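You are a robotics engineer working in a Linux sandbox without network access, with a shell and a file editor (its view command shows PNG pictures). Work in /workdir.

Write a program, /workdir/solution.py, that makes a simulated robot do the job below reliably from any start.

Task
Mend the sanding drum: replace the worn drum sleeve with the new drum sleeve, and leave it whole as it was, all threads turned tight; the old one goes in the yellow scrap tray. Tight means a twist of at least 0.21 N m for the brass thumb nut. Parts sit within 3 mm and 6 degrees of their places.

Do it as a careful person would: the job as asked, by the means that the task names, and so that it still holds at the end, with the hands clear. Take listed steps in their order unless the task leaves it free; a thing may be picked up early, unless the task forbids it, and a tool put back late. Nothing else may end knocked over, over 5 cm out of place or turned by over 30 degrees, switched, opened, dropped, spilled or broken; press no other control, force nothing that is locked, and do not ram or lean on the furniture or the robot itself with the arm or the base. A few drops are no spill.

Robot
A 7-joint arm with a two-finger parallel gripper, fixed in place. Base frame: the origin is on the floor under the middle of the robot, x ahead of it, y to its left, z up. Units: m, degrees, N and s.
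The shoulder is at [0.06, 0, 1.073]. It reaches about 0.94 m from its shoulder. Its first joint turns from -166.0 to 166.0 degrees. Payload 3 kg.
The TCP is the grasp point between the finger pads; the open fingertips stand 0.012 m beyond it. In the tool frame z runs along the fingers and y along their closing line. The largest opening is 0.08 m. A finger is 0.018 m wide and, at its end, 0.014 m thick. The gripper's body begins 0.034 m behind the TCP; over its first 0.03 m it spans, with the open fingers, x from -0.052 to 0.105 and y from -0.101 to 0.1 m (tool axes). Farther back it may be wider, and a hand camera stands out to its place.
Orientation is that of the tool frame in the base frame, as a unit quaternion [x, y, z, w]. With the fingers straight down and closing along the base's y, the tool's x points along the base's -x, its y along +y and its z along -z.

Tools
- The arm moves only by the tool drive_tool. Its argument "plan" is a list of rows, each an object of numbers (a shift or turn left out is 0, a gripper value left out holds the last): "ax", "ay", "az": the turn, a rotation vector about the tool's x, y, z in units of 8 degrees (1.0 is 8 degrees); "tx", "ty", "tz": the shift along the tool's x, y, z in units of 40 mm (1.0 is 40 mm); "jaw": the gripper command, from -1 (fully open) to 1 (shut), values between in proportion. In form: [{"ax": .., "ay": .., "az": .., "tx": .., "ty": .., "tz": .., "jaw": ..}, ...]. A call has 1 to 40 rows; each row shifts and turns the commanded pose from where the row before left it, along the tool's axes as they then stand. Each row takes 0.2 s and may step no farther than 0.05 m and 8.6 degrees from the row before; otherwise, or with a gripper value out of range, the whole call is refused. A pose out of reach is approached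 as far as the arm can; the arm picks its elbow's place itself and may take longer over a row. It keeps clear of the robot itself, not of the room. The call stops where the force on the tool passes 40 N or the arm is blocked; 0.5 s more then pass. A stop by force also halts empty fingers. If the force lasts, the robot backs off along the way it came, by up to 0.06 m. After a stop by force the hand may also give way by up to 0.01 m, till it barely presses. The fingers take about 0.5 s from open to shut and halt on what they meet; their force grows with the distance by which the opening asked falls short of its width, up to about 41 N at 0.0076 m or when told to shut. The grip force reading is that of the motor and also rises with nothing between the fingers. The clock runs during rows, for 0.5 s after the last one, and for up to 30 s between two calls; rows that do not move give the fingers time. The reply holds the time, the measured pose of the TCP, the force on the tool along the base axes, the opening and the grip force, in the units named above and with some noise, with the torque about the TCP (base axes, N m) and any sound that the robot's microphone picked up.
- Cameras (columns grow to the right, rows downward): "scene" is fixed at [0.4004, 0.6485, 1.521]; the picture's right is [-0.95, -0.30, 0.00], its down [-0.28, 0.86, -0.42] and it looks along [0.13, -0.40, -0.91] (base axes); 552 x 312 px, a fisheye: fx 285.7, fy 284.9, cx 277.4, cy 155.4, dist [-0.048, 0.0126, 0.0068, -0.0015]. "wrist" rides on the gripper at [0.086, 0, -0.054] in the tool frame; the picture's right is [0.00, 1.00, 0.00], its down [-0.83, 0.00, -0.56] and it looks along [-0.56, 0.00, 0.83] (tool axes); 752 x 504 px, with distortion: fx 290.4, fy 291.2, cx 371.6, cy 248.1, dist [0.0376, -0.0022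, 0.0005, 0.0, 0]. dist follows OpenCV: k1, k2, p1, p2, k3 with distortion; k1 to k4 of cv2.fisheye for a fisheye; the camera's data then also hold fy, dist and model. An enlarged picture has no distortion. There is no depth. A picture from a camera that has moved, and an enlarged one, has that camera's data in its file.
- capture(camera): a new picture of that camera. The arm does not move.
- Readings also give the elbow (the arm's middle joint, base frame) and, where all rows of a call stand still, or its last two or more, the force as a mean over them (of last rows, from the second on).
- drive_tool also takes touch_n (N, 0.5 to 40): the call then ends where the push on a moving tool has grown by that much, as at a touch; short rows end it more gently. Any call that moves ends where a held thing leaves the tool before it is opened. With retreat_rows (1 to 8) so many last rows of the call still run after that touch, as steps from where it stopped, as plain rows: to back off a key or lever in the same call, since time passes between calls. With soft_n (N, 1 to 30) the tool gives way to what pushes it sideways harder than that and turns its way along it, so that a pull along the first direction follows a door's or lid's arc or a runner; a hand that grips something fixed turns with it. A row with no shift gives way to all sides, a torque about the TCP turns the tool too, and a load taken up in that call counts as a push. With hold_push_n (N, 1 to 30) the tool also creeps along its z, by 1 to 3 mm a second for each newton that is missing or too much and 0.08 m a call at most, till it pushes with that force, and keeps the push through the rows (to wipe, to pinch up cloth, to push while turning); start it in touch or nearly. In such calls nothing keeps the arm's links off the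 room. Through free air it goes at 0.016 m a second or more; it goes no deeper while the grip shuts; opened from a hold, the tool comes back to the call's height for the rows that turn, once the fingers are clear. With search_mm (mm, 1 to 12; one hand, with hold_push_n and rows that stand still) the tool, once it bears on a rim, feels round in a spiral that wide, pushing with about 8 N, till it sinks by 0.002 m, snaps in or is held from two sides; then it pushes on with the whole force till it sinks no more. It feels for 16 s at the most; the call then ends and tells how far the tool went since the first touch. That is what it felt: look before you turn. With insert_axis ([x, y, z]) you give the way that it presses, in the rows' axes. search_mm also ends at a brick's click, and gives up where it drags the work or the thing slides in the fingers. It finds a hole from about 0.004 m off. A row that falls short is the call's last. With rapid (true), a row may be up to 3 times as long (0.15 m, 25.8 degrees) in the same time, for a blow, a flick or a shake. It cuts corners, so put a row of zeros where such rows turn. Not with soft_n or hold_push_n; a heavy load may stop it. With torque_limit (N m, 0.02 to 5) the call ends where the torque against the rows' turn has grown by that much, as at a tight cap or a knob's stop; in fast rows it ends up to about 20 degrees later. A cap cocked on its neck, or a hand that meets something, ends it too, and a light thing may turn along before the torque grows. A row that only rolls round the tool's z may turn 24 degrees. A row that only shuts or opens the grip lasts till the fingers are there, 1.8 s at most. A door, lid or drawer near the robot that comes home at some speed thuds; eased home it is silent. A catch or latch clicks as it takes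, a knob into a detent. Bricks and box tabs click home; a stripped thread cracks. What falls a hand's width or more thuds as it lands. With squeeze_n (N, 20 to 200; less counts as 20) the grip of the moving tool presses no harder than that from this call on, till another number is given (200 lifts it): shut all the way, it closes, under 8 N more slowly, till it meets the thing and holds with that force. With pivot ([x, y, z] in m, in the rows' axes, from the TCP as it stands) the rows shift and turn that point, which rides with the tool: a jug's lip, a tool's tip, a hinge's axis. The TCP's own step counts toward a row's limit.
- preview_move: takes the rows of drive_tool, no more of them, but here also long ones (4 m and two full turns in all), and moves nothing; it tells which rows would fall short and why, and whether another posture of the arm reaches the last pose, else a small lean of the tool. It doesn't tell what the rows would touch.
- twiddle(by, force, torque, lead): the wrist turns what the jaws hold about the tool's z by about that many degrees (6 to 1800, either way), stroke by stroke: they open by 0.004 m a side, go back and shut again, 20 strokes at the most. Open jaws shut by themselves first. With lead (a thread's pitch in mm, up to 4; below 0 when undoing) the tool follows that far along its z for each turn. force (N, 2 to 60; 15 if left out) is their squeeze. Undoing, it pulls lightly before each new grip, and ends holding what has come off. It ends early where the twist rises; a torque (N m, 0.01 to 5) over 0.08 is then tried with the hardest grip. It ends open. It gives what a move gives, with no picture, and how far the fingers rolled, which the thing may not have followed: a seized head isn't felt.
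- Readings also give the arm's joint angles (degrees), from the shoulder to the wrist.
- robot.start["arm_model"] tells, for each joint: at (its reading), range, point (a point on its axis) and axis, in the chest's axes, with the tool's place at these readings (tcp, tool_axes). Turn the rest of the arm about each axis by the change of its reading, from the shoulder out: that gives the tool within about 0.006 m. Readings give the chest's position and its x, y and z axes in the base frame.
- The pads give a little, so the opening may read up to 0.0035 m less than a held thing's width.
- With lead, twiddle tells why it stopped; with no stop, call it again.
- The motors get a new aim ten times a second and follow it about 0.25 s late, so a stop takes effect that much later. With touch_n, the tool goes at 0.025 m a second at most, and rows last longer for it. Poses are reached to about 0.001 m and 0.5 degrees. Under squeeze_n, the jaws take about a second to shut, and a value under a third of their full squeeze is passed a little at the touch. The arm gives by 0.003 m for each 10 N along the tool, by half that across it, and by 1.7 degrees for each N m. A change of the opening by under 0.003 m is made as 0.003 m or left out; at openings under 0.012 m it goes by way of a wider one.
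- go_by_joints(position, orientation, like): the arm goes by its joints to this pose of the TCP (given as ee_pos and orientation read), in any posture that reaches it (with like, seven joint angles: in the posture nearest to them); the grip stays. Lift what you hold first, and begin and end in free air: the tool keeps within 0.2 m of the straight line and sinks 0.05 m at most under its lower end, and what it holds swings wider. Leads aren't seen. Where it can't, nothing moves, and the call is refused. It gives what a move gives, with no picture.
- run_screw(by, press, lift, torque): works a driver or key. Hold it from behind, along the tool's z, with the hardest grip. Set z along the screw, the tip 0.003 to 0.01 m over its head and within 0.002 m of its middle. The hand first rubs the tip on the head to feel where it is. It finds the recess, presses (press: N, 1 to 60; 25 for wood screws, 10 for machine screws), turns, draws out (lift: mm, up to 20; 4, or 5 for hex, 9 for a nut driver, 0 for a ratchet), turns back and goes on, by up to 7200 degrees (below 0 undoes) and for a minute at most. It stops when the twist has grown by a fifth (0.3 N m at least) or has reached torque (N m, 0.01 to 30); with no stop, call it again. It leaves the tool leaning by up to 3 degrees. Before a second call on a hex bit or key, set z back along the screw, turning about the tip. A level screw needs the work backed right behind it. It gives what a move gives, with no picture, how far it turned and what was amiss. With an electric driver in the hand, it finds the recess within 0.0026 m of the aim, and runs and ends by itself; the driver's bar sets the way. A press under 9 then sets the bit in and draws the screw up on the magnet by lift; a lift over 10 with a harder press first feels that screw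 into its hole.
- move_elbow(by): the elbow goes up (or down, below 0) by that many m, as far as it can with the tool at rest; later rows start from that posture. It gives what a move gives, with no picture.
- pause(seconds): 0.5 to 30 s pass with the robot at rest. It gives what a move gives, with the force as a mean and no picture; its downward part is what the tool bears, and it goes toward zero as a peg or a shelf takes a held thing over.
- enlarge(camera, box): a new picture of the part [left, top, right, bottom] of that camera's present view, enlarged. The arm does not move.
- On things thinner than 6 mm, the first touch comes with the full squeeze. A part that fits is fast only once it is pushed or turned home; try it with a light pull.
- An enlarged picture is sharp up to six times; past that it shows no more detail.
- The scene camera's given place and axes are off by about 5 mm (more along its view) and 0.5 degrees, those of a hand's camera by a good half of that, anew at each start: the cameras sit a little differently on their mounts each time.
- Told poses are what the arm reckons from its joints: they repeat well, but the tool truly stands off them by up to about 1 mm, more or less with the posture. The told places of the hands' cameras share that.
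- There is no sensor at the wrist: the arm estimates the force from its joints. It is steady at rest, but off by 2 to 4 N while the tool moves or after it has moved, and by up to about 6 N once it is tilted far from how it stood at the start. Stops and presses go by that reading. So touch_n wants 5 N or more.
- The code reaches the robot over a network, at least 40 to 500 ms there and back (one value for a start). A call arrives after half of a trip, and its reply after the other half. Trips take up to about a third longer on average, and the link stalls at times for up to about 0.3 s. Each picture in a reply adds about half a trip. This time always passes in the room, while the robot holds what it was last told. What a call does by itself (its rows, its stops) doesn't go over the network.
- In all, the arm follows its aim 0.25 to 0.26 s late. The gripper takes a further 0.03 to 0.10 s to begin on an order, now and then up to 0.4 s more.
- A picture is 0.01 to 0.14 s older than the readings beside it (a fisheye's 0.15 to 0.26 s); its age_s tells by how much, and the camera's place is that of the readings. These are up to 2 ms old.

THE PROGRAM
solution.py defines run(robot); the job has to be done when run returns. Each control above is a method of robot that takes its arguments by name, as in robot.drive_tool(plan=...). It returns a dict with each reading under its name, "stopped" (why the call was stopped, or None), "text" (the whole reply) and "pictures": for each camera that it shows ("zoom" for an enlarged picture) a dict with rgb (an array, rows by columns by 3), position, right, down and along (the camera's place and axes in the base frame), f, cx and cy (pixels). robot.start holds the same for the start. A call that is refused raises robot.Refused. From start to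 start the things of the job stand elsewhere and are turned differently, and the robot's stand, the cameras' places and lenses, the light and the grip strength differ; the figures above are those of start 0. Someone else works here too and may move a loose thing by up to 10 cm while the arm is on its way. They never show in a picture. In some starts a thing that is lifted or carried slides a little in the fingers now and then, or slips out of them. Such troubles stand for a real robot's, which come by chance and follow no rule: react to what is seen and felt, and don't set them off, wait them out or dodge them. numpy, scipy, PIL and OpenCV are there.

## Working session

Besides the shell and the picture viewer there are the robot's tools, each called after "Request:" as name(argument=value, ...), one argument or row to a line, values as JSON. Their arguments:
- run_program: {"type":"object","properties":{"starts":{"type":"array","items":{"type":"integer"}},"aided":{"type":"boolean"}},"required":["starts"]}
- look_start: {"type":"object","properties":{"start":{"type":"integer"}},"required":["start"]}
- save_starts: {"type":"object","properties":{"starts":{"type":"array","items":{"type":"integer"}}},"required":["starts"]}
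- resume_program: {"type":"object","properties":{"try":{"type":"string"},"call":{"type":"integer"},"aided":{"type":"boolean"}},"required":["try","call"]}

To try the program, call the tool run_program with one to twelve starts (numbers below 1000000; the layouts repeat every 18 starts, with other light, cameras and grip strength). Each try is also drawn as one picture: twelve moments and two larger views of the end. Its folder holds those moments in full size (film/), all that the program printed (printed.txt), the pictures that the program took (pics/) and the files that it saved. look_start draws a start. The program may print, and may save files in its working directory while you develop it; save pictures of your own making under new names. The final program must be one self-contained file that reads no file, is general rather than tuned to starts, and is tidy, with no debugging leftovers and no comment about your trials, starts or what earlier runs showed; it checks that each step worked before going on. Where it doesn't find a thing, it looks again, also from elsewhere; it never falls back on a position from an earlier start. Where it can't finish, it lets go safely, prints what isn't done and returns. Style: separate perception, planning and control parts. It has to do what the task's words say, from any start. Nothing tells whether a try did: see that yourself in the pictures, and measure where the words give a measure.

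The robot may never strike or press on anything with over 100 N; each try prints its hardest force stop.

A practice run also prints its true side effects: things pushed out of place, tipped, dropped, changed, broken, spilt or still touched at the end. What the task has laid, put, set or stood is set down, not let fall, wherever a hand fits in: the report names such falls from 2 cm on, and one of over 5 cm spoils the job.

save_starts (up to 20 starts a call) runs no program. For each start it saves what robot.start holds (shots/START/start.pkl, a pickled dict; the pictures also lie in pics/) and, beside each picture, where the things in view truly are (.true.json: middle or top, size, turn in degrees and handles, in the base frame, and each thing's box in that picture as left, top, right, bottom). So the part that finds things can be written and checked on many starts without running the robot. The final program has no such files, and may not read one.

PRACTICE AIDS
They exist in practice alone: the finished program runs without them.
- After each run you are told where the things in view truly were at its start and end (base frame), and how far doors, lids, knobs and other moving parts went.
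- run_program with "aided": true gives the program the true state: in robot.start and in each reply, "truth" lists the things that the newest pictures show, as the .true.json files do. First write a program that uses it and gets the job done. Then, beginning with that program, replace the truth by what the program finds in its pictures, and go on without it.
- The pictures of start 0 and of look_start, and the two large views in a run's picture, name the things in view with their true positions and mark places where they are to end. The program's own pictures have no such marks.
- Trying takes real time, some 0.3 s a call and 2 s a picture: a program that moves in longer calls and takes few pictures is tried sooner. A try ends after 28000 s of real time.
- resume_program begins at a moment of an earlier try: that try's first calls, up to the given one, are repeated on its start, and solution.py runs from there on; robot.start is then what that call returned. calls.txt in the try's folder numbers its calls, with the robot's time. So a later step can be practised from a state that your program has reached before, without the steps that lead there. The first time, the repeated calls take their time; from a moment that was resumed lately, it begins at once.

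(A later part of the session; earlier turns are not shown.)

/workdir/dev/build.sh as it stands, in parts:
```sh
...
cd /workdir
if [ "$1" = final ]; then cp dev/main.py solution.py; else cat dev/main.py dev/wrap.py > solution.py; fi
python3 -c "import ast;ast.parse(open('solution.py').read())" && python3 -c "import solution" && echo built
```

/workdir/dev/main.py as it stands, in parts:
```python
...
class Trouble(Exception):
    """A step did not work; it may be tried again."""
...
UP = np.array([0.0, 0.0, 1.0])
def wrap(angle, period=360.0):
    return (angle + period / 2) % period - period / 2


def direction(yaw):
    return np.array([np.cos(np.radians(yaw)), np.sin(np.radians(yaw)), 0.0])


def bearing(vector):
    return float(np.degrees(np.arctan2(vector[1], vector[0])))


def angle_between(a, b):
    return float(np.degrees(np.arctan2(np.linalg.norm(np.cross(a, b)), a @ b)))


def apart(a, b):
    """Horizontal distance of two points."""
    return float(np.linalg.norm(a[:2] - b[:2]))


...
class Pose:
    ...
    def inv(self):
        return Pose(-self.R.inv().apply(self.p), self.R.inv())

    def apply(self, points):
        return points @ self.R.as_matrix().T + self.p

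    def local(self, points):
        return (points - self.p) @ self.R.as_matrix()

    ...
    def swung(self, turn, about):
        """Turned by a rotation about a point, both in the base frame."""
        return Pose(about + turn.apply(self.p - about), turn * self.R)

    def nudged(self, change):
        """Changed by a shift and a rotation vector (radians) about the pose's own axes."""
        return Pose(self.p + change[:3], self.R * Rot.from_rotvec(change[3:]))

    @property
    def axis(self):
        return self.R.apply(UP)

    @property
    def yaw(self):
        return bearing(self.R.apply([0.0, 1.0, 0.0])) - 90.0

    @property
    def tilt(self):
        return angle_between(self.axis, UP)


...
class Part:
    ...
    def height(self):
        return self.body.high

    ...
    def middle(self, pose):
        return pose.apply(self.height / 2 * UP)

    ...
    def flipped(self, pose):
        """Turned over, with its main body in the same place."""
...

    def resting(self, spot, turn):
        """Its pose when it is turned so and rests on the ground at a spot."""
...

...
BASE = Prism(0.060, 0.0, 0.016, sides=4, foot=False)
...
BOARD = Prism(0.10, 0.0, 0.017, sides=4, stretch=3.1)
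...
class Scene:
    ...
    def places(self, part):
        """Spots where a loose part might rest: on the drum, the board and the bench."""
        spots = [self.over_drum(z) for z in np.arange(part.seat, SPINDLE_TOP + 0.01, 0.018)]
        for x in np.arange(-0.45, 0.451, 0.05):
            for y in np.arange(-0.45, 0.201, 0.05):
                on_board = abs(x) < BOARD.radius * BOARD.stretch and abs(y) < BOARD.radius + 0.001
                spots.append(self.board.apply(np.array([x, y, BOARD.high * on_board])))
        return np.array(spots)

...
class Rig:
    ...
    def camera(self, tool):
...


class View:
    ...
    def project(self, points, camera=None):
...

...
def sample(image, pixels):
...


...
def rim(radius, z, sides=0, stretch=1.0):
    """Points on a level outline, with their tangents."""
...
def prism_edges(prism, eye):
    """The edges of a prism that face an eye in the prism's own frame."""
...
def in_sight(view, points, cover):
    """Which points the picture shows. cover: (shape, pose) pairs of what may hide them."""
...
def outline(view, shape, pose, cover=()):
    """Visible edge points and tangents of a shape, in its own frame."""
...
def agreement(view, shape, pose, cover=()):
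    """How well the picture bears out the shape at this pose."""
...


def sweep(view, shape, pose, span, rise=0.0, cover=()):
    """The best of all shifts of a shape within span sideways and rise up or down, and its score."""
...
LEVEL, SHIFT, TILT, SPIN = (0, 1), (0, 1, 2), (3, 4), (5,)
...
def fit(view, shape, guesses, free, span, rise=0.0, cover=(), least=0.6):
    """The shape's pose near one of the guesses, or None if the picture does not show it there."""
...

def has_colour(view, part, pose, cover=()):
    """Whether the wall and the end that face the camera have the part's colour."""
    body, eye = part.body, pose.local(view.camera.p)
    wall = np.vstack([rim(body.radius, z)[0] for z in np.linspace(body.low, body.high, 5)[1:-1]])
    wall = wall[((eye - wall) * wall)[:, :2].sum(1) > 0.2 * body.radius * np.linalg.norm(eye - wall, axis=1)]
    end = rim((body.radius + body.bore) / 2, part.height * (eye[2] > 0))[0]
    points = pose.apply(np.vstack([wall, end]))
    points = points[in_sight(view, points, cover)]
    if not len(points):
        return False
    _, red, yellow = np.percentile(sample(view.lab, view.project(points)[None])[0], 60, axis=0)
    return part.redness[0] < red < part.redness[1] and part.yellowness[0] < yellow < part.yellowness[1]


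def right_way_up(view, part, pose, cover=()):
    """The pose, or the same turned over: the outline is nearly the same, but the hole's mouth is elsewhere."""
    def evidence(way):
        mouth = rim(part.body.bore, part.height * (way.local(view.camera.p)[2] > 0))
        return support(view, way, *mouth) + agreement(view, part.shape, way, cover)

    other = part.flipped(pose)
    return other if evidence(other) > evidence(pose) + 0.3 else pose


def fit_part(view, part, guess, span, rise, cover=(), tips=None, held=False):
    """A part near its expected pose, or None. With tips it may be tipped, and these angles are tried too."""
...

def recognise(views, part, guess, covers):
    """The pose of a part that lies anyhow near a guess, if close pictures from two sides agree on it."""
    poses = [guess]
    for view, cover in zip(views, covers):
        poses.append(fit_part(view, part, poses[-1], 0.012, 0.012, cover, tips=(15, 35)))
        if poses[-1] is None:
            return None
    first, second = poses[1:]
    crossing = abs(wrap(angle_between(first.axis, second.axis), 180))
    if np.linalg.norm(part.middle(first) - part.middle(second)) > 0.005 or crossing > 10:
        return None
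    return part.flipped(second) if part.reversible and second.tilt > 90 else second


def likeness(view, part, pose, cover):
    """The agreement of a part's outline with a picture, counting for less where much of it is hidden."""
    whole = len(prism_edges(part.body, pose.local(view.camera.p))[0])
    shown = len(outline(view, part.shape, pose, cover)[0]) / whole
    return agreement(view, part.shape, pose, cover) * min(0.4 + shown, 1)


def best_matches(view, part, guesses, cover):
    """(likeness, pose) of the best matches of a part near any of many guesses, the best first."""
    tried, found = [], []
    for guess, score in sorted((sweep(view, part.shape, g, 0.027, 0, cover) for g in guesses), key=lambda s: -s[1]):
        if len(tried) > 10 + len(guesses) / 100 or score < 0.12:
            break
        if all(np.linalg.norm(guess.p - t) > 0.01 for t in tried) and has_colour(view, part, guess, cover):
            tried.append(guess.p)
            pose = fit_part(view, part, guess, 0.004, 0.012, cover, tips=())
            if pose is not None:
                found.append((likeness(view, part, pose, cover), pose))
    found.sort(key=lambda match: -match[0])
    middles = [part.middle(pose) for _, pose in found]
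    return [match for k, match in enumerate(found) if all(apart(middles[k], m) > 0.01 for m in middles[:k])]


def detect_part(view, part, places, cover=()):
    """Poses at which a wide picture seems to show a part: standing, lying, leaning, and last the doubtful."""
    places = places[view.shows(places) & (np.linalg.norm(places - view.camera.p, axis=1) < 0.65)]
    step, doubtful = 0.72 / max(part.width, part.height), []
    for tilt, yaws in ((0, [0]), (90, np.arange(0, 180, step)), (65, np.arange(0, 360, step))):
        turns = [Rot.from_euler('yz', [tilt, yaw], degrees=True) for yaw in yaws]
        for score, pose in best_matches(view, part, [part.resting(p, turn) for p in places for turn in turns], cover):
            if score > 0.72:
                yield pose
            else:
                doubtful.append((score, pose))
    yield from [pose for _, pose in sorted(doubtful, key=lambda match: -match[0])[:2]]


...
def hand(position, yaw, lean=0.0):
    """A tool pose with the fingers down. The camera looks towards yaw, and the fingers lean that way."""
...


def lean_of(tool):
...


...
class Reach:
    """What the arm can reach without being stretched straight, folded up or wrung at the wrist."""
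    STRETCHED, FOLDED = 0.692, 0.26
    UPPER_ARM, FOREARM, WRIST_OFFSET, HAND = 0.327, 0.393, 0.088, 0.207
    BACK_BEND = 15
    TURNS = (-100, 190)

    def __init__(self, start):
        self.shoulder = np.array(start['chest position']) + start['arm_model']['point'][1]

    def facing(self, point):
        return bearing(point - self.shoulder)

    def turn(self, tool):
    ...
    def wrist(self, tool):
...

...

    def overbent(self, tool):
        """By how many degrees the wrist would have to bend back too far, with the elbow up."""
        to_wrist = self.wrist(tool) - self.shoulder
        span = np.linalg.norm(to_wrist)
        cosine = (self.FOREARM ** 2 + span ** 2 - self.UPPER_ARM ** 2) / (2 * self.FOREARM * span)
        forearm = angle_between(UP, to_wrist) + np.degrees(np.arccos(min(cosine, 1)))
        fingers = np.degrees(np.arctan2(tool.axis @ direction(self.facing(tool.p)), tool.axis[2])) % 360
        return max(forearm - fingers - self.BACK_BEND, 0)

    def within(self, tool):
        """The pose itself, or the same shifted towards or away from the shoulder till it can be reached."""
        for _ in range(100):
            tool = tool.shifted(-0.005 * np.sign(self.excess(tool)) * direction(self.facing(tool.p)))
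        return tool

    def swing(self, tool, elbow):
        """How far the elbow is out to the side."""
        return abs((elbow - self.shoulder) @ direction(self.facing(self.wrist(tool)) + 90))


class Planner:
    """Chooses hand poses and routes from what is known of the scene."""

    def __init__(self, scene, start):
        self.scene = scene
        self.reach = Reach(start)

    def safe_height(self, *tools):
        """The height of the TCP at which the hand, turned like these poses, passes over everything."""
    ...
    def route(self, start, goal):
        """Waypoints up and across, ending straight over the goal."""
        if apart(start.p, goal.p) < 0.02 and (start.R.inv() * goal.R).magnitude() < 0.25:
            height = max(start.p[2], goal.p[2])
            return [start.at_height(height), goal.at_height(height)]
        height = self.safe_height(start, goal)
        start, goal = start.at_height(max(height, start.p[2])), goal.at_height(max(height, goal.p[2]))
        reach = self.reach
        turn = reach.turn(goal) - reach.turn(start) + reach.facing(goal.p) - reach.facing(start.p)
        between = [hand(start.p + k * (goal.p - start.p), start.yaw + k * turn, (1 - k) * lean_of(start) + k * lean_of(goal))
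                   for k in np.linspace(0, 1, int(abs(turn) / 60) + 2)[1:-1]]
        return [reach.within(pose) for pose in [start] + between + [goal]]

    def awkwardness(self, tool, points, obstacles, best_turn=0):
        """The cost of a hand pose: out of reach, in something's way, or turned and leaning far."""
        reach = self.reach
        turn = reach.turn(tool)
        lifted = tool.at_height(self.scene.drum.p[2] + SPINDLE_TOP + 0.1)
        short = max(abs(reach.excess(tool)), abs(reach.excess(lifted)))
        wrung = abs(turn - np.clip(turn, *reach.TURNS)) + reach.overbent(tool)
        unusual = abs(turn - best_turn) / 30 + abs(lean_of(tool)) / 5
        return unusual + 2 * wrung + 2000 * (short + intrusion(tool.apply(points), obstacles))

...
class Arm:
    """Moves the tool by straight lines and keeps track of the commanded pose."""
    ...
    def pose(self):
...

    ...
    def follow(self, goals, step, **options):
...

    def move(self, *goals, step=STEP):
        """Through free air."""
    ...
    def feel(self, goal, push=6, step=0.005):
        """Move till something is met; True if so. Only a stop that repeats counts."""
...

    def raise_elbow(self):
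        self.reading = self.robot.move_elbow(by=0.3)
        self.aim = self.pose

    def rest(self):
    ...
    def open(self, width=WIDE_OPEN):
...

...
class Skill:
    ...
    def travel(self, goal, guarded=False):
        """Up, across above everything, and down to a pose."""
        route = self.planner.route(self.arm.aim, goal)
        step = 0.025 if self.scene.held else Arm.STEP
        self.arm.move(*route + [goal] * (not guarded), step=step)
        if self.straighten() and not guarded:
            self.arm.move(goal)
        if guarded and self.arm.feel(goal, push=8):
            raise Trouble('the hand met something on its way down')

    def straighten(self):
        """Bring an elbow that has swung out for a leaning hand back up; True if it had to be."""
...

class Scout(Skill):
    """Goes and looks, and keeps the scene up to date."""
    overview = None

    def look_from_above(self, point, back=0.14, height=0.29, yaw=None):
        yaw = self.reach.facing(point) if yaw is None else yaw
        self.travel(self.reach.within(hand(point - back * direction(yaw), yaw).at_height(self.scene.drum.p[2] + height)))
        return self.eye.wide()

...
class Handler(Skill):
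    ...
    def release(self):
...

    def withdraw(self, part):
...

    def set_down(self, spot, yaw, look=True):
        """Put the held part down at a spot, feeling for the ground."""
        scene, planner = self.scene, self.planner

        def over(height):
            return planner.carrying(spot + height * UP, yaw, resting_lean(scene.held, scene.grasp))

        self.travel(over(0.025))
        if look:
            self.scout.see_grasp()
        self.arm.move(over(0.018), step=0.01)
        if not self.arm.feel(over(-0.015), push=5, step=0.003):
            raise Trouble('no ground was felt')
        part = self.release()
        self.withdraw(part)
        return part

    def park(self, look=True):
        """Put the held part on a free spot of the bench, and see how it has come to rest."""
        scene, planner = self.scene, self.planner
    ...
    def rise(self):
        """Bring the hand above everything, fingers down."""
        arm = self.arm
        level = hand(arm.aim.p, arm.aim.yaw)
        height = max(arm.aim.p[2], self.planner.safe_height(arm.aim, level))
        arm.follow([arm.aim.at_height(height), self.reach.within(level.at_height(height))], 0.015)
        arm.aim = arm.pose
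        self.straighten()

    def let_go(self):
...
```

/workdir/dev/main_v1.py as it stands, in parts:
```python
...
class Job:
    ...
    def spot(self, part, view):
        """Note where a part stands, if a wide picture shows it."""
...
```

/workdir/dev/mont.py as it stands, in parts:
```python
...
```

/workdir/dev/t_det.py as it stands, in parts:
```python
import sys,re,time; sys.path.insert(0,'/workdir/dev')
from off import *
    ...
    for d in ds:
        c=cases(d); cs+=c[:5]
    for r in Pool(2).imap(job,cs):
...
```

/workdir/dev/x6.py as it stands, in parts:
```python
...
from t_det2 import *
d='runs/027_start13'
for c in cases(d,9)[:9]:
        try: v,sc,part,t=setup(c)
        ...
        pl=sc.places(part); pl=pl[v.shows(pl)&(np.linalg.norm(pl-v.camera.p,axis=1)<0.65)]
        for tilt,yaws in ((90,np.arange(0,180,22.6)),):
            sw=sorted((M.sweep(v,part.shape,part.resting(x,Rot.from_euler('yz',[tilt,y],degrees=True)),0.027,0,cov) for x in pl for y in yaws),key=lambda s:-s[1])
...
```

```bash
cd /workdir && cp dev/main.py dev/main_v27.py && python3 - <<'E'
s=open('dev/main.py').read()
old=s[s.index("    def overbent(self, tool):"):s.index("    def within(self, tool):")]
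new='''    def slope(self, tool):
        """The forearm's angle from straight up, with the elbow up."""
        to_wrist = self.wrist(tool) - self.shoulder
        span = np.linalg.norm(to_wrist)
        cosine = (self.FOREARM ** 2 + span ** 2 - self.UPPER_ARM ** 2) / (2 * self.FOREARM * span)
        return angle_between(UP, to_wrist) + np.degrees(np.arccos(min(cosine, 1)))

    def strain(self, tool):
        """By how many degrees the wrist would have to bend back or turn too far."""
        out, slope, turn = direction(self.facing(self.wrist(tool))), self.slope(tool), self.turn(tool)
        fingers = np.degrees(np.arctan2(tool.axis @ out, tool.axis[2])) % 360
        forearm = np.sin(np.radians(slope)) * out + np.cos(np.radians(slope)) * UP
        outward = np.cross(tool.axis, np.cross(forearm, tool.axis))
        roll = turn + wrap(bearing(tool.R.inv().apply(outward)) - turn, 180)
        return max(slope - fingers - self.BACK_BEND, 0) + max(abs(a - np.clip(a, *self.TURNS)) for a in (turn, roll))

'''
s=s.replace(old,new)
old=s[s.index("    def swing(self, tool, elbow):"):s.index("class Planner:")]
new='''    def at_ease(self, yaw):
        """A pose high over the bench, and the joint angles that reach it with the elbow up."""
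        return hand(self.shoulder + 0.42 * direction(yaw), yaw), [yaw, -25.0, 0.0, 135.0, 0.0, 70.0, 0.0]


'''
s=s.replace(old,new)
s=s.replace('''        wrung = abs(turn - np.clip(turn, *reach.TURNS)) + reach.overbent(tool)
        unusual = abs(turn - best_turn) / 30 + abs(lean_of(tool)) / 5
        return unusual + 2 * wrung + 2000''','''        unusual = abs(reach.turn(tool) - best_turn) / 30 + abs(lean_of(tool)) / 5
        return unusual + 2 * reach.strain(tool) + 2000''')
s=s.replace('''        reach = self.reach
        turn = reach.turn(tool)
        lifted''','''        reach = self.reach
        lifted''')
s=s.replace('''    @property
    def elbow(self):
        return np.array(self.reading['elbow'], float)
''','''    @property
    def wound(self):
        """Whether the upper arm has rolled far, as it does to reach a hand that leans sideways."""
        return abs(self.reading['joint angles'][2]) > 45
''')
s=s.replace('''    def raise_elbow(self):
        self.reading = self.robot.move_elbow(by=0.3)
        self.aim = self.pose
''','''    def take_posture(self, tool, joints):
        self.reading = self.robot.go_by_joints(position=tool.p.tolist(), orientation=tool.R.as_quat().tolist(), like=joints)
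        self.aim = self.pose
''')
old=s[s.index("        route = self.planner.route(self.arm.aim, goal)\n        step = 0.025"):s.index("class Scout(Skill):")]
new='''        if apart(self.arm.aim.p, goal.p) > 0.02:
            self.unwind()
        route = self.planner.route(self.arm.aim, goal)
        self.arm.move(*route + [goal] * (not guarded), step=0.025 if self.scene.held else Arm.STEP)
        if guarded and self.arm.feel(goal, push=8):
            raise Trouble('the hand met something on its way down')

    def unwind(self):
        """If the arm has wound itself up, go high and take the plain posture again."""
        arm = self.arm
        if arm.wound:
            tool, joints = self.reach.at_ease(self.reach.facing(arm.pose.p))
            arm.follow(self.planner.route(arm.aim, tool), 0.025)
            arm.take_posture(tool, joints)


'''
s=s.replace(old,new)
s=s.replace('''        arm.aim = arm.pose
        self.straighten()
''','''        arm.aim = arm.pose
        self.unwind()
''')
s=s.replace('''        part = self.release()
        self.withdraw(part)
        return part

    def park''','''        part = self.release()
        scene.where[part] = part.resting(np.append(part.middle(scene.where[part])[:2], spot[2]), scene.where[part].R)
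        self.withdraw(part)
        return part

    def park''')
open('dev/main_new.py','w').write(s)
E
diff dev/main.py dev/main_new.py | head -150
```

```text
847,848c847,848
<     def overbent(self, tool):
<         """By how many degrees the wrist would have to bend back too far, with the elbow up."""
---
>     def slope(self, tool):
>         """The forearm's angle from straight up, with the elbow up."""
852,854c852,861
<         forearm = angle_between(UP, to_wrist) + np.degrees(np.arccos(min(cosine, 1)))
<         fingers = np.degrees(np.arctan2(tool.axis @ direction(self.facing(tool.p)), tool.axis[2])) % 360
<         return max(forearm - fingers - self.BACK_BEND, 0)
---
>         return angle_between(UP, to_wrist) + np.degrees(np.arccos(min(cosine, 1)))
> 
>     def strain(self, tool):
>         """By how many degrees the wrist would have to bend back or turn too far."""
>         out, slope, turn = direction(self.facing(self.wrist(tool))), self.slope(tool), self.turn(tool)
>         fingers = np.degrees(np.arctan2(tool.axis @ out, tool.axis[2])) % 360
>         forearm = np.sin(np.radians(slope)) * out + np.cos(np.radians(slope)) * UP
>         outward = np.cross(tool.axis, np.cross(forearm, tool.axis))
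>         roll = turn + wrap(bearing(tool.R.inv().apply(outward)) - turn, 180)
>         return max(slope - fingers - self.BACK_BEND, 0) + max(abs(a - np.clip(a, *self.TURNS)) for a in (turn, roll))
862,864c869,871
<     def swing(self, tool, elbow):
<         """How far the elbow is out to the side."""
<         return abs((elbow - self.shoulder) @ direction(self.facing(self.wrist(tool)) + 90))
---
>     def at_ease(self, yaw):
>         """A pose high over the bench, and the joint angles that reach it with the elbow up."""
>         return hand(self.shoulder + 0.42 * direction(yaw), yaw), [yaw, -25.0, 0.0, 135.0, 0.0, 70.0, 0.0]
898d904
<         turn = reach.turn(tool)
901,903c907,908
<         wrung = abs(turn - np.clip(turn, *reach.TURNS)) + reach.overbent(tool)
<         unusual = abs(turn - best_turn) / 30 + abs(lean_of(tool)) / 5
<         return unusual + 2 * wrung + 2000 * (short + intrusion(tool.apply(points), obstacles))
---
>         unusual = abs(reach.turn(tool) - best_turn) / 30 + abs(lean_of(tool)) / 5
>         return unusual + 2 * reach.strain(tool) + 2000 * (short + intrusion(tool.apply(points), obstacles))
1020,1021c1025,1027
<     def elbow(self):
<         return np.array(self.reading['elbow'], float)
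---
>     def wound(self):
>         """Whether the upper arm has rolled far, as it does to reach a hand that leans sideways."""
>         return abs(self.reading['joint angles'][2]) > 45
1115,1116c1121,1122
<     def raise_elbow(self):
<         self.reading = self.robot.move_elbow(by=0.3)
---
>     def take_posture(self, tool, joints):
>         self.reading = self.robot.go_by_joints(position=tool.p.tolist(), orientation=tool.R.as_quat().tolist(), like=joints)
1152a1159,1160
>         if apart(self.arm.aim.p, goal.p) > 0.02:
>             self.unwind()
1154,1157c1162
<         step = 0.025 if self.scene.held else Arm.STEP
<         self.arm.move(*route + [goal] * (not guarded), step=step)
<         if self.straighten() and not guarded:
<             self.arm.move(goal)
---
>         self.arm.move(*route + [goal] * (not guarded), step=0.025 if self.scene.held else Arm.STEP)
1161,1162c1166,1167
<     def straighten(self):
<         """Bring an elbow that has swung out for a leaning hand back up; True if it had to be."""
---
>     def unwind(self):
>         """If the arm has wound itself up, go high and take the plain posture again."""
1164,1167c1169,1172
<         swung = arm.pose.tilt > 165 and self.reach.swing(arm.pose, arm.elbow) > 0.06
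<         if swung:
<             arm.raise_elbow()
<         return swung
---
>         if arm.wound:
>             tool, joints = self.reach.at_ease(self.reach.facing(arm.pose.p))
>             arm.follow(self.planner.route(arm.aim, tool), 0.025)
>             arm.take_posture(tool, joints)
1454a1460
>         scene.where[part] = part.resting(np.append(part.middle(scene.where[part])[:2], spot[2]), scene.where[part].R)
1488c1494
<         self.straighten()
---
>         self.unwind()
```

```bash
cd /workdir && cat > dev/t_con2.py <<'E'
import pickle,numpy as np,collections
res=pickle.load(open('work/con.pkl','rb'))
for name in ('nut','washer','worn sleeve','new sleeve'):
    print('=====',name)
    by=collections.defaultdict(list)
    for o in res:
        if o['case'][2]==name:
            own=np.median(o['own'],0)
            o['c']=float(np.mean(np.linalg.norm((o['ring']-own)*[0.3,1,1],axis=1)>8))
            by[o['case']].append(o)
    for c,l in by.items():
        t=[f"{o['score']:.2f}/{o['c']:.2f}" for o in sorted(l,key=lambda o:-o['score']) if o['ok']][:3]
        f=[f"{o['score']:.2f}/{o['c']:.2f}" for o in sorted(l,key=lambda o:-o['score']-0.4*o['c']) if not o['ok']][:5]
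        print(c[0][5:],c[1],'tilt',l[0]['ttilt'],'TRUE',*t,' | false',*f)
E
python3 dev/t_con2.py
```

```text
===== nut
023_start16 26 tilt 0 TRUE 0.91/1.00  | false 0.67/0.92
023_start16 57 tilt 0 TRUE 0.91/1.00  | false 0.73/0.90
025_start29 26 tilt 0 TRUE 0.96/1.00  | false 0.61/0.42
025_start29 52 tilt 0 TRUE 0.95/1.00  | false
027_start11 30 tilt 0 TRUE 0.96/1.00  | false 0.58/0.83
027_start11 57 tilt 0 TRUE 0.96/1.00  | false 0.69/0.73
027_start13 29 tilt 90 TRUE  | false 0.66/0.50
027_start13 34 tilt 90 TRUE 0.62/1.00  | false 0.61/0.71 0.69/0.44 0.66/0.44
027_start13 39 tilt 90 TRUE 0.87/1.00  | false 0.65/0.77
027_start13 46 tilt 90 TRUE  | false 0.68/0.62 0.39/0.52
027_start13 72 tilt 90 TRUE  | false 0.67/0.50
027_start13 73 tilt 90 TRUE 0.60/1.00  | false 0.60/0.65 0.60/0.56
027_start13 76 tilt 90 TRUE 0.87/1.00 0.71/1.00  | false 0.66/0.58
027_start14 26 tilt 0 TRUE 0.97/1.00  | false 0.56/0.81 0.58/0.31
027_start14 58 tilt 52 TRUE  | false 0.83/0.96 0.71/1.00 0.69/1.00 0.69/1.00 0.63/0.98
027_start14 63 tilt 52 TRUE  | false 0.75/0.96 0.76/0.79 0.62/0.94 0.68/0.60 0.61/0.40
027_start14 72 tilt 52 TRUE 0.92/1.00  | false 0.78/0.62 0.53/0.79 0.65/0.00
027_start2 26 tilt 0 TRUE 0.99/1.00  | false 0.63/0.54
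027_start2 30 tilt 0 TRUE 0.99/1.00  | false 0.61/0.54
027_start7 25 tilt 0 TRUE 0.91/1.00  | false 0.66/0.77
027_start7 49 tilt 0 TRUE 0.96/1.00  | false 0.64/0.65
027_start8 25 tilt 0 TRUE 0.96/1.00  | false
===== washer
023_start11 30 tilt 0 TRUE 0.95/0.02  | false 0.68/0.60
023_start13 29 tilt 0 TRUE 0.96/0.06  | false
023_start13 45 tilt 0 TRUE 0.93/0.15  | false
023_start14 30 tilt 0 TRUE 0.91/0.04  | false 0.61/0.44
023_start16 30 tilt 156 TRUE 0.92/1.00 0.90/1.00  | false 0.64/0.90
023_start16 35 tilt 180 TRUE 0.94/0.04 0.75/0.00  | false 0.94/0.90 0.95/0.85 0.94/0.88 0.91/0.81 0.89/0.85
023_start2 29 tilt 0 TRUE 0.95/0.00  | false
023_start8 30 tilt 0 TRUE 0.94/0.00  | false
025_start29 30 tilt 0 TRUE 0.88/0.17  | false 0.63/0.44
026_start11 33 tilt 0 TRUE 0.95/0.00  | false
026_start14 32 tilt 0 TRUE 0.93/0.19  | false 0.62/0.96
026_start2 30 tilt 0 TRUE 0.95/0.00  | false 0.61/0.56
026_start8 30 tilt 0 TRUE 0.97/0.04  | false 0.54/0.54
027_start11 34 tilt 0 TRUE 0.95/0.23  | false 0.64/0.73
027_start11 52 tilt 0 TRUE 0.86/0.75  | false
027_start14 30 tilt 0 TRUE 0.83/0.56  | false
027_start14 34 tilt 0 TRUE 0.94/0.04  | false
027_start2 37 tilt 155 TRUE 1.00/1.00 1.00/1.00  | false 0.89/0.54 0.93/0.42 0.83/0.54 0.46/0.56
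027_start8 29 tilt 0 TRUE 0.90/0.00  | false
027_start8 45 tilt 0 TRUE 0.88/0.08  | false
===== worn sleeve
023_start11 34 tilt 90 TRUE 0.90/0.54 0.66/0.56  | false 0.63/0.85 0.57/0.88 0.54/0.90 0.60/0.65 0.56/0.67
023_start11 46 tilt 180 TRUE 0.77/1.00  | false 0.86/0.67 0.57/0.96 0.54/0.73 0.41/0.85
023_start13 36 tilt 0 TRUE 0.75/0.92  | false
023_start14 34 tilt 57 TRUE 0.99/0.60 0.62/0.60  | false 0.72/0.58 0.57/0.94 0.54/0.67 0.62/0.33 0.63/0.21
023_start14 37 tilt 57 TRUE 0.98/1.00 0.61/0.96  | false 0.60/0.73 0.61/0.58 0.54/0.75 0.53/0.75 0.46/0.90
023_start14 50 tilt 57 TRUE 0.86/0.60  | false 0.62/0.77 0.58/0.65 0.66/0.42 0.56/0.65 0.49/0.73
023_start14 57 tilt 57 TRUE 0.97/0.92 0.64/0.73  | false 0.61/0.79 0.52/0.92 0.66/0.35 0.68/0.27 0.54/0.56
023_start14 69 tilt 57 TRUE 0.99/0.56 0.61/0.58  | false 0.67/0.56 0.49/0.88 0.51/0.71 0.60/0.35 0.60/0.23
023_start14 72 tilt 57 TRUE 0.97/1.00 0.62/0.98  | false 0.54/1.00 0.66/0.67 0.49/0.92 0.55/0.77 0.49/0.92
023_start16 41 tilt 0 TRUE 0.75/0.88  | false
023_start2 33 tilt 91 TRUE 0.82/0.44 0.66/0.48  | false 0.75/0.67 0.70/0.77 0.64/0.67 0.64/0.67 0.70/0.50
023_start8 34 tilt 109 TRUE 0.89/0.44 0.89/0.48  | false 0.61/0.90 0.66/0.62 0.67/0.19 0.60/0.35 0.66/0.15
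026_start11 37 tilt 125 TRUE  | false 0.63/0.83 0.60/0.90 0.72/0.27 0.55/0.65 0.48/0.79
026_start11 44 tilt 90 TRUE  | false 0.89/0.73 0.74/0.90 0.72/0.79 0.71/0.81 0.67/0.85
026_start11 49 tilt 90 TRUE  | false 0.65/0.90 0.57/1.00 0.64/0.77 0.70/0.40 0.64/0.46
026_start11 60 tilt 90 TRUE  | false 0.64/0.69 0.70/0.48 0.73/0.27 0.47/0.73 0.63/0.29
026_start11 104 tilt 90 TRUE  | false 0.60/0.58 0.51/0.67 0.52/0.65 0.65/0.00 0.55/0.25
026_start11 111 tilt 90 TRUE  | false 0.83/0.94 0.75/0.90 0.72/0.88 0.73/0.79 0.61/0.85
026_start14 36 tilt 86 TRUE 0.70/0.38  | false 0.59/0.92 0.67/0.58 0.71/0.25 0.64/0.33 0.71/0.06
026_start14 45 tilt 86 TRUE 0.83/0.23 0.82/0.31  | false 0.65/0.71 0.57/0.56 0.54/0.62 0.49/0.54 0.61/0.19
026_start14 56 tilt 86 TRUE 0.78/0.38 0.62/0.42  | false 0.62/0.90 0.62/0.58 0.62/0.56 0.63/0.50 0.57/0.52
026_start14 63 tilt 86 TRUE 0.59/0.23  | false 0.62/0.81 0.44/0.83 0.66/0.27 0.54/0.54 0.70/0.12
026_start14 101 tilt 86 TRUE 0.67/0.29  | false 0.68/0.58 0.61/0.73 0.60/0.69 0.64/0.60 0.57/0.69
026_start14 106 tilt 86 TRUE 0.85/0.21 0.83/0.29 0.61/0.27  | false 0.55/0.77 0.47/0.92 0.49/0.58 0.46/0.65 0.64/0.04
026_start2 34 tilt 56 TRUE 0.99/0.67 0.64/0.67  | false 0.74/0.67 0.74/0.52 0.67/0.67 0.72/0.52 0.60/0.77
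026_start2 40 tilt 0 TRUE 0.94/0.90  | false 0.56/0.40
026_start8 34 tilt 107 TRUE 0.89/0.48 0.89/0.48  | false 0.67/0.62 0.73/0.23 0.62/0.40 0.64/0.31 0.61/0.40
026_start8 37 tilt 107 TRUE 0.65/0.67 0.63/0.50  | false 0.77/0.75 0.77/0.69 0.70/0.60 0.58/0.58 0.60/0.42
026_start8 50 tilt 107 TRUE 1.00/0.71 0.64/0.54 0.60/0.46  | false 0.69/0.71 0.61/0.88 0.68/0.60 0.50/0.96 0.54/0.75
026_start8 71 tilt 107 TRUE 0.93/0.58 0.65/0.69  | false 0.72/0.75 0.63/0.35 0.45/0.69 0.68/0.06 0.59/0.23
026_start8 111 tilt 107 TRUE 0.89/0.48 0.66/0.31  | false 0.66/0.62 0.52/0.88 0.54/0.71 0.62/0.40 0.59/0.46
026_start8 116 tilt 107 TRUE 0.68/0.54 0.63/0.77  | false 0.70/0.98 0.60/0.94 0.66/0.67 0.76/0.23 0.51/0.85
027_start11 40 tilt 0 TRUE 0.82/0.94  | false
027_start7 34 tilt 0 TRUE 0.78/0.85  | false
027_start8 36 tilt 0 TRUE 0.82/0.96  | false 0.50/0.81
===== new sleeve
023_start11 50 tilt 90 TRUE 0.96/1.00 0.65/1.00  | false
023_start11 59 tilt 0 TRUE 0.79/1.00  | false
026_start2 49 tilt 0 TRUE 0.75/1.00  | false
026_start2 54 tilt 90 TRUE  | false 0.39/0.25
027_start2 49 tilt 0 TRUE 0.74/1.00  | false
027_start2 54 tilt 0 TRUE 0.86/1.00  | false
027_start2 57 tilt 0 TRUE 0.90/1.00  | false
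027_start7 39 tilt 0 TRUE 0.72/1.00 0.69/1.00  | false 0.61/0.25
```

```bash
cd /workdir && awk '/pic#39/{c=1} c' runs/027_start13/log.txt | grep -v "None q" | cut -c1-190 | sed 's/Tz.* w / w /; s/ *drive / /' | head -50
```

```text
[ 149   360.9]   capture pic#39 
[ 149   360.9] > see_base 
[ 149   360.9]     fit BASE [0.6761 0.0694 0.7573] yaw 0.4 tilt 0.0 q 0.81 err_mm [1.1 -0.6 0.8] true yaw -90.0 tilt 0 (0.1s)
[ 149   360.9] < see_base = True
[ 149   360.9]     fit NUT [0.5059 0.0615 0.7507] yaw 71.1 tilt 90.3 q 0.88 err_mm [-1.5 -6.0 -4.4] true yaw 161.0 tilt 90 (0.1s)
[ 149   360.9]     fit NUT [0.6322 0.2346 0.7578] yaw -170.7 tilt 109.1 q 0.67 err_mm [114.6 159.5 0.2] true yaw 161.0 tilt 90 (0.1s)
[ 149   360.9]     fit NUT [0.6146 0.2345 0.7481] yaw 3.0 tilt 73.2 q 0.66 err_mm [112.3 159.6 -4.6] true yaw 161.0 tilt 90 (0.1s)
[ 149   360.9]     fit NUT [0.6172 0.1934 0.8999] yaw 75.6 tilt 82.0 q 0.64 err_mm [107.2 126.3 146.1] true yaw 161.0 tilt 90 (0.1s)
[ 149   360.9] > confirm nut 
[ 150   371.5] n=6   -> [0.5074 0.0688 0.9369] yaw -26.1 lean 0.3 F[0.6 -0.3 0.7]  w 0.0480 g 0 j3 -1 j7 35  
[ 151   371.5]   enlarge pic#40 [263, 97, 478, 241]
[ 152   375.6] n=12   -> [0.5074 0.0687 0.9368] yaw 43.8 lean 0.4 F[0.3 0.7 1.8]  w 0.0480 g 0 j3 -3 j7 -35  
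[ 153   375.6]   enlarge pic#41 [266, 102, 481, 246]
[ 153   375.6]     fit NUT [0.5039 0.0638 0.7637] yaw 69.4 tilt 92.8 q 0.60 err_mm [-3.3 -3.7 8.3] true yaw 161.0 tilt 90 (1.3s)
[ 153   375.6]     fit NUT [0.5130 0.0821 0.7551] yaw 70.8 tilt 89.9 q 0.88 err_mm [0.4 -0.5 0.1] true yaw 161.0 tilt 90 (0.2s)
[ 153   375.6] < confirm = False
[ 153   375.6]     fit NUT [0.6329 0.2387 0.7558] yaw -189.0 tilt 109.1 q 0.64 err_mm [115.3 163.6 -1.9] true yaw 161.0 tilt 90 (0.1s)
[ 153   375.6]     fit NUT [0.5906 -0.3156 0.7457] yaw 12.5 tilt 63.8 q 0.75 err_mm [87.6 -389.1 -5.7] true yaw 161.0 tilt 90 (0.1s)
[ 153   375.6] > confirm nut 
[ 154   392.8] n=10   -> [0.6238 0.2348 0.9371] yaw -12.4 lean 0.2 F[-0.3 -0.9 0.5]  w 0.0480 g 0 j3 -0 j7 35  
[ 155   392.8]   enlarge pic#42 [264, 100, 479, 244]
[ 156   396.9] n=12   -> [0.6237 0.2346 0.9372] yaw 57.6 lean 0.2 F[0.0 0.0 1.5]  w 0.0480 g 0 j3 10 j7 -32  
[ 157   396.9]   enlarge pic#43 [265, 98, 480, 242]
[ 157   396.9]     fit NUT [0.6288 0.2304 0.7726] yaw -179.2 tilt 111.6 q 0.62 err_mm [111.4 155.3 14.7] true yaw 161.0 tilt 90 (1.3s)
[ 157   396.9]     fit NUT [0.6198 0.2374 0.7575] yaw -180.1 tilt 75.3 q 0.66 err_mm [117.5 162.4 4.5] true yaw 161.0 tilt 90 (1.5s)
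[ 157   396.9] < confirm = False
[ 157   396.9] > confirm nut 
[ 158   403.7] n=12   -> [0.6243 0.2391 0.9375] yaw -12.1 lean 0.2 F[0.4 -0.4 0.4]  w 0.0480 g 0 j3 0 j7 35  
[ 159   403.7]   enlarge pic#44 [263, 100, 478, 244]
[ 160   407.9] n=12   -> [0.6244 0.2390 0.9378] yaw 58.0 lean 0.1 F[0.0 0.5 1.8]  w 0.0480 g 0 j3 10 j7 -32  
[ 161   407.9]   enlarge pic#45 [264, 97, 479, 241]
[ 161   407.9] < confirm = False
[ 162   414.1] n=16   -> [0.6554 0.0756 1.0086] yaw -193.6 lean -0.3 F[-0.5 1.1 0.7]  w 0.0480 g 0 j3 19 j7 -156  
[ 163   414.1]   capture pic#46 
[ 163   414.1] > see_base 
[ 163   414.1]     fit BASE [0.6751 0.0702 0.7573] yaw 0.2 tilt 0.0 q 0.83 err_mm [0.1 0.2 0.8] true yaw -90.0 tilt 0 (0.1s)
[ 163   414.1] < see_base = True
[ 163   414.1]     fit NUT [0.3583 0.0830 0.5596] yaw 55.3 tilt 34.7 q 0.67 err_mm [-147.1 7.9 -188.8] true yaw 161.0 tilt 90 (0.1s)
[ 163   414.1]     fit NUT [0.2597 -0.2011 0.6915] yaw 23.8 tilt 37.2 q 0.60 err_mm [-255.1 -276.2 -57.2] true yaw 161.0 tilt 90 (0.1s)
[ 163   414.1]     fit NUT [0.4910 0.0638 0.7334] yaw 74.1 tilt 96.1 q 0.75 err_mm [-17.0 -3.5 -22.4] true yaw 161.0 tilt 90 (0.1s)
[ 163   414.1]     fit NUT [0.7899 0.3016 0.8167] yaw -212.2 tilt 68.9 q 0.60 err_mm [273.7 230.6 64.6] true yaw 161.0 tilt 90 (0.1s)
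[ 163   414.1]     fit NUT [0.4909 0.0638 0.7333] yaw 77.2 tilt 96.2 q 0.75 err_mm [-17.1 -3.5 -22.6] true yaw 161.0 tilt 90 (0.1s)
[ 163   414.1]     fit NUT [0.7341 0.3381 0.7892] yaw -179.3 tilt 88.6 q 0.64 err_mm [216.1 263.0 34.4] true yaw 161.0 tilt 90 (0.1s)
[ 163   414.1]     fit NUT [0.6935 0.1686 0.8349] yaw -246.6 tilt 62.8 q 0.68 err_mm [183.5 100.7 83.6] true yaw 161.0 tilt 90 (0.1s)
[ 163   414.1]     fit NUT [0.6877 0.1689 0.8348] yaw 82.7 tilt 61.6 q 0.65 err_mm [177.7 101.0 83.6] true yaw 161.0 tilt 90 (0.1s)
[ 163   414.1]     fit NUT [0.6176 0.2500 0.7577] yaw -176.7 tilt 68.8 q 0.72 err_mm [100.1 175.3 5.5] true yaw 161.0 tilt 90 (0.1s)
[ 163   414.1]     fit NUT [0.6534 0.1814 0.7811] yaw -269.7 tilt 63.1 q 0.64 err_mm [143.4 113.6 29.7] true yaw 161.0 tilt 90 (0.1s)
[ 163   414.1]     fit NUT [0.2646 0.0504 0.6966] yaw -179.7 tilt 35.4 q 0.61 err_mm [-250.0 -24.6 -51.9] true yaw 161.0 tilt 90 (0.1s)
[ 163   414.1]     fit NUT [0.5010 0.0629 0.7462] yaw 72.2 tilt 96.3 q 0.67 err_mm [-7.2 -4.4 -9.6] true yaw 161.0 tilt 90 (0.1s)
[ 163   414.1]     fit NUT [0.2496 -0.2250 0.6840] yaw -176.8 tilt 36.2 q 0.77 err_mm [-265.2 -300.0 -64.5] true yaw 161.0 tilt 90 (0.1s)
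```

```bash
cd /workdir && cp dev/main_new.py dev/main.py && python3 - <<'E'
s=open('dev/main.py').read()
old=s[s.index("        roll = turn + wrap("):s.index("    def within(self, tool):")]
new='''        skew = wrap(bearing(tool.R.inv().apply(outward)) - turn, 180)
        wrung = max(abs(a - np.clip(a, *self.TURNS)) for a in (turn, turn + skew))
        return max(slope - fingers - self.BACK_BEND, 0) + max(abs(skew) - self.SKEW, 0) + wrung

'''
s=s.replace(old,new).replace("    BACK_BEND = 15\n","    BACK_BEND, SKEW = 15, 50\n")

old=s[s.index("def has_colour("):s.index("def right_way_up(")]
new='''def surface_colours(view, part, pose, cover):
    """Colours on the wall and the end of a part that face the camera."""
    body, eye = part.body, pose.local(view.camera.p)
    wall = np.vstack([rim(body.radius, z)[0] for z in np.linspace(body.low, body.high, 5)[1:-1]])
    wall = wall[((eye - wall) * wall)[:, :2].sum(1) > 0.2 * body.radius * np.linalg.norm(eye - wall, axis=1)]
    end = rim((body.radius + body.bore) / 2, part.height * (eye[2] > 0))[0]
    points = pose.apply(np.vstack([wall, end]))
    return sample(view.lab, view.project(points)[None])[0][in_sight(view, points, cover)]


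def has_colour(view, part, pose, cover=()):
    colours = surface_colours(view, part, pose, cover)
    if not len(colours):
        return False
    _, red, yellow = np.percentile(colours, 60, axis=0)
    return part.redness[0] < red < part.redness[1] and part.yellowness[0] < yellow < part.yellowness[1]


def stands_out(view, part, pose, cover):
    """Whether the part's colour differs from that of all its surroundings."""
    px = view.project(pose.apply(np.vstack([rim(part.body.radius, z)[0] for z in (0, part.height)])))
    ways = np.array([direction(angle)[:2] for angle in range(0, 360, 8)])
    round_it = sample(view.lab, (px[(px @ ways.T).argmax(0)] + 5 * ways)[None])[0]
    own = np.median(surface_colours(view, part, pose, cover), axis=0)
    return np.mean(np.linalg.norm((round_it - own) * [0.3, 1, 1], axis=1) > 8) > 0.97


'''
s=s.replace(old,new)

old=s[s.index("def recognise("):s.index("def detect_part(")]
new='''def recognise(views, part, guess, covers):
    """The pose of a part that lies anyhow near a guess, if close pictures from two sides agree on it."""
    before = None
    for view, cover in list(zip(views, covers)) * 2:
        pose = fit_part(view, part, guess, 0.012, 0.012, cover, tips=(15, 35))
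        if pose and before and np.linalg.norm(part.middle(pose) - part.middle(before)) < 0.004:
            if abs(wrap(angle_between(pose.axis, before.axis), 180)) < 8 and agreement(view, part.shape, pose, cover) > 0.7:
                return part.flipped(pose) if part.reversible and pose.tilt > 90 else pose
        before, guess = pose, pose or guess
    return None


def likeness(view, part, pose, cover):
    """The agreement of a part's outline with a picture: less where much is hidden, more where it stands out."""
    whole = len(prism_edges(part.body, pose.local(view.camera.p))[0])
    shown = len(outline(view, part.shape, pose, cover)[0]) / whole
    return agreement(view, part.shape, pose, cover) * min(0.4 + shown, 1) + 0.25 * stands_out(view, part, pose, cover)


def match_from_afar(view, part, guess, cover):
    """A part near a guess in a wide picture. One too small to show its distance stays at the guess's height."""
    if part.width * view.f[0] > 40 * np.linalg.norm(guess.p - view.camera.p):
        return fit_part(view, part, guess, 0.004, 0.012, cover, tips=())
    pose = fit(view, part.shape, [guess], LEVEL + TILT + SPIN, 0.004, 0, cover, least=0.45)
    return pose if pose and has_colour(view, part, pose, cover) else None


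def best_matches(view, part, guesses, cover):
    """(likeness, pose) of the best matches of a part near any of many guesses, the best first."""
    tried, found = [], []
    for guess, score in sorted((sweep(view, part.shape, g, 0.027, 0, cover) for g in guesses), key=lambda s: -s[1]):
        if len(tried) > 10 + len(guesses) / 100 or score < 0.12:
            break
        if all(np.linalg.norm(guess.p - t) > 0.01 for t in tried) and has_colour(view, part, guess, cover):
            tried.append(guess.p)
            pose = match_from_afar(view, part, guess, cover)
            if pose:
                found.append((likeness(view, part, pose, cover), pose))
    found.sort(key=lambda match: -match[0])
    middles = [part.middle(pose) for _, pose in found]
    return [match for k, match in enumerate(found) if all(apart(middles[k], m) > 0.01 for m in middles[:k])]


'''
s=s.replace(old,new)
s=s.replace('''                spots.append(self.board.apply(np.array([x, y, BOARD.high * on_board])))
''','''                on_base = max(abs(x), abs(y)) < BASE.radius
                spots.append(self.board.apply(np.array([x, y, BOARD.high * on_board + BASE.high * on_base])))
''')
open('dev/main.py','w').write(s)
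E
sed -i 's/c=cases(d); cs+=c\[:5\]/c=cases(d,int(os.environ.get("MOST",4))); cs+=[x for x in c if x[1]>12 and os.environ.get("PART","") in x[2]][:int(os.environ.get("N",5))]/; s/^import sys,re,time;/import sys,re,time,os;/' dev/t_det.py; MOST=9 N=12 PART=nut timeout 560 python3 dev/t_det.py '027_start1[34]'
```

```text
027_start13 29 nut tilt 90 shown True 8s *0.76/84
027_start13 34 nut tilt 90 shown True 8s *0.85/88
027_start13 39 nut tilt 90 shown True 7s *1.08/90
027_start13 46 nut tilt 90 shown True 8s 1.05/37 0.90/37 *0.86/96
027_start13 49 nut tilt 90 shown True 7s *1.01/85
027_start13 60 nut tilt 90 shown False 14s 0.66/73 0.62/69
027_start13 65 nut tilt 90 shown False 14s 0.59/44 0.55/47
027_start13 66 nut tilt 90 shown True 6s *0.80/88
027_start13 71 nut tilt 90 shown True 6s *0.76/111
027_start13 72 nut tilt 90 shown True 8s 0.73/62 *0.72/83
027_start13 73 nut tilt 90 shown True 7s *0.82/89
027_start13 76 nut tilt 90 shown True 7s *1.07/90
027_start14 26 nut tilt 0 shown True 1s *1.22/1
027_start14 58 nut tilt 52 shown True 17s 0.84/98 0.73/98 1.06/85 0.78/72 0.70/59 0.69/68
027_start14 63 nut tilt 52 shown True 16s 0.67/77 0.65/66
027_start14 72 nut tilt 52 shown True 18s *1.17/52
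```

```bash
cd /workdir && sed -i "s/d='runs\/027_start13'/d='runs\/027_start14'/; s/for c in cases(d,9)\[:9\]:/for c in [c for c in cases(d,9) if c[1]>50]:/; s/for tilt,yaws in ((90,np.arange(0,180,22.6)),)/for tilt,yaws in ((65,np.arange(0,360,22.6)),)/" dev/x6.py; rm -f work/c*.png; python3 dev/x6.py | sed 's/np.float64//g'; python3 dev/mont.py work/m.png 4 1 work/c*.png
```

```text
('runs/027_start14', 58, 'nut') [0.467, 0.499, 0.888] 52 70 px [373. 303.] dist 0.24 q 0.81 like 1.06 col True sweep 0.45 plaus True board [-0.003  0.01   0.147]
   top [((0.62), 64), ((0.57), 125), ((0.56), 125), ((0.54), 125), ((0.54), 46), ((0.53), 42), ((0.53), 103), ((0.52), 41)] true [(118, (0.31), np.True_), (163, (0.29), np.True_), (181, (0.28), np.True_), (227, (0.26), np.True_)]
('runs/027_start14', 63, 'nut') [0.467, 0.499, 0.888] 52 70 px [373. 292.] dist 0.2 q 0.84 like 0.84 col True sweep 0.51 plaus True board [-0.001  0.006  0.149]
   top [((0.6), 154), ((0.57), 0), ((0.57), 155), ((0.56), 28), ((0.56), 0), ((0.55), 151), ((0.53), 154), ((0.51), 129)] true [(125, (0.31), False), (137, (0.3), np.True_), (148, (0.29), np.False_), (150, (0.29), np.True_)]
('runs/027_start14', 72, 'nut') [0.467, 0.499, 0.888] 52 70 px [371. 290.] dist 0.2 q 0.92 like 1.17 col True sweep 0.57 plaus True board [-0.003  0.007  0.147]
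   top [((0.73), 88), ((0.7), 128), ((0.69), 127), ((0.62), 127), ((0.58), 128), ((0.55), 58), ((0.5), 91), ((0.48), 42)] true [(55, (0.35), False), (84, (0.31), np.True_), (118, (0.28), np.False_), (133, (0.27), np.False_)]
```

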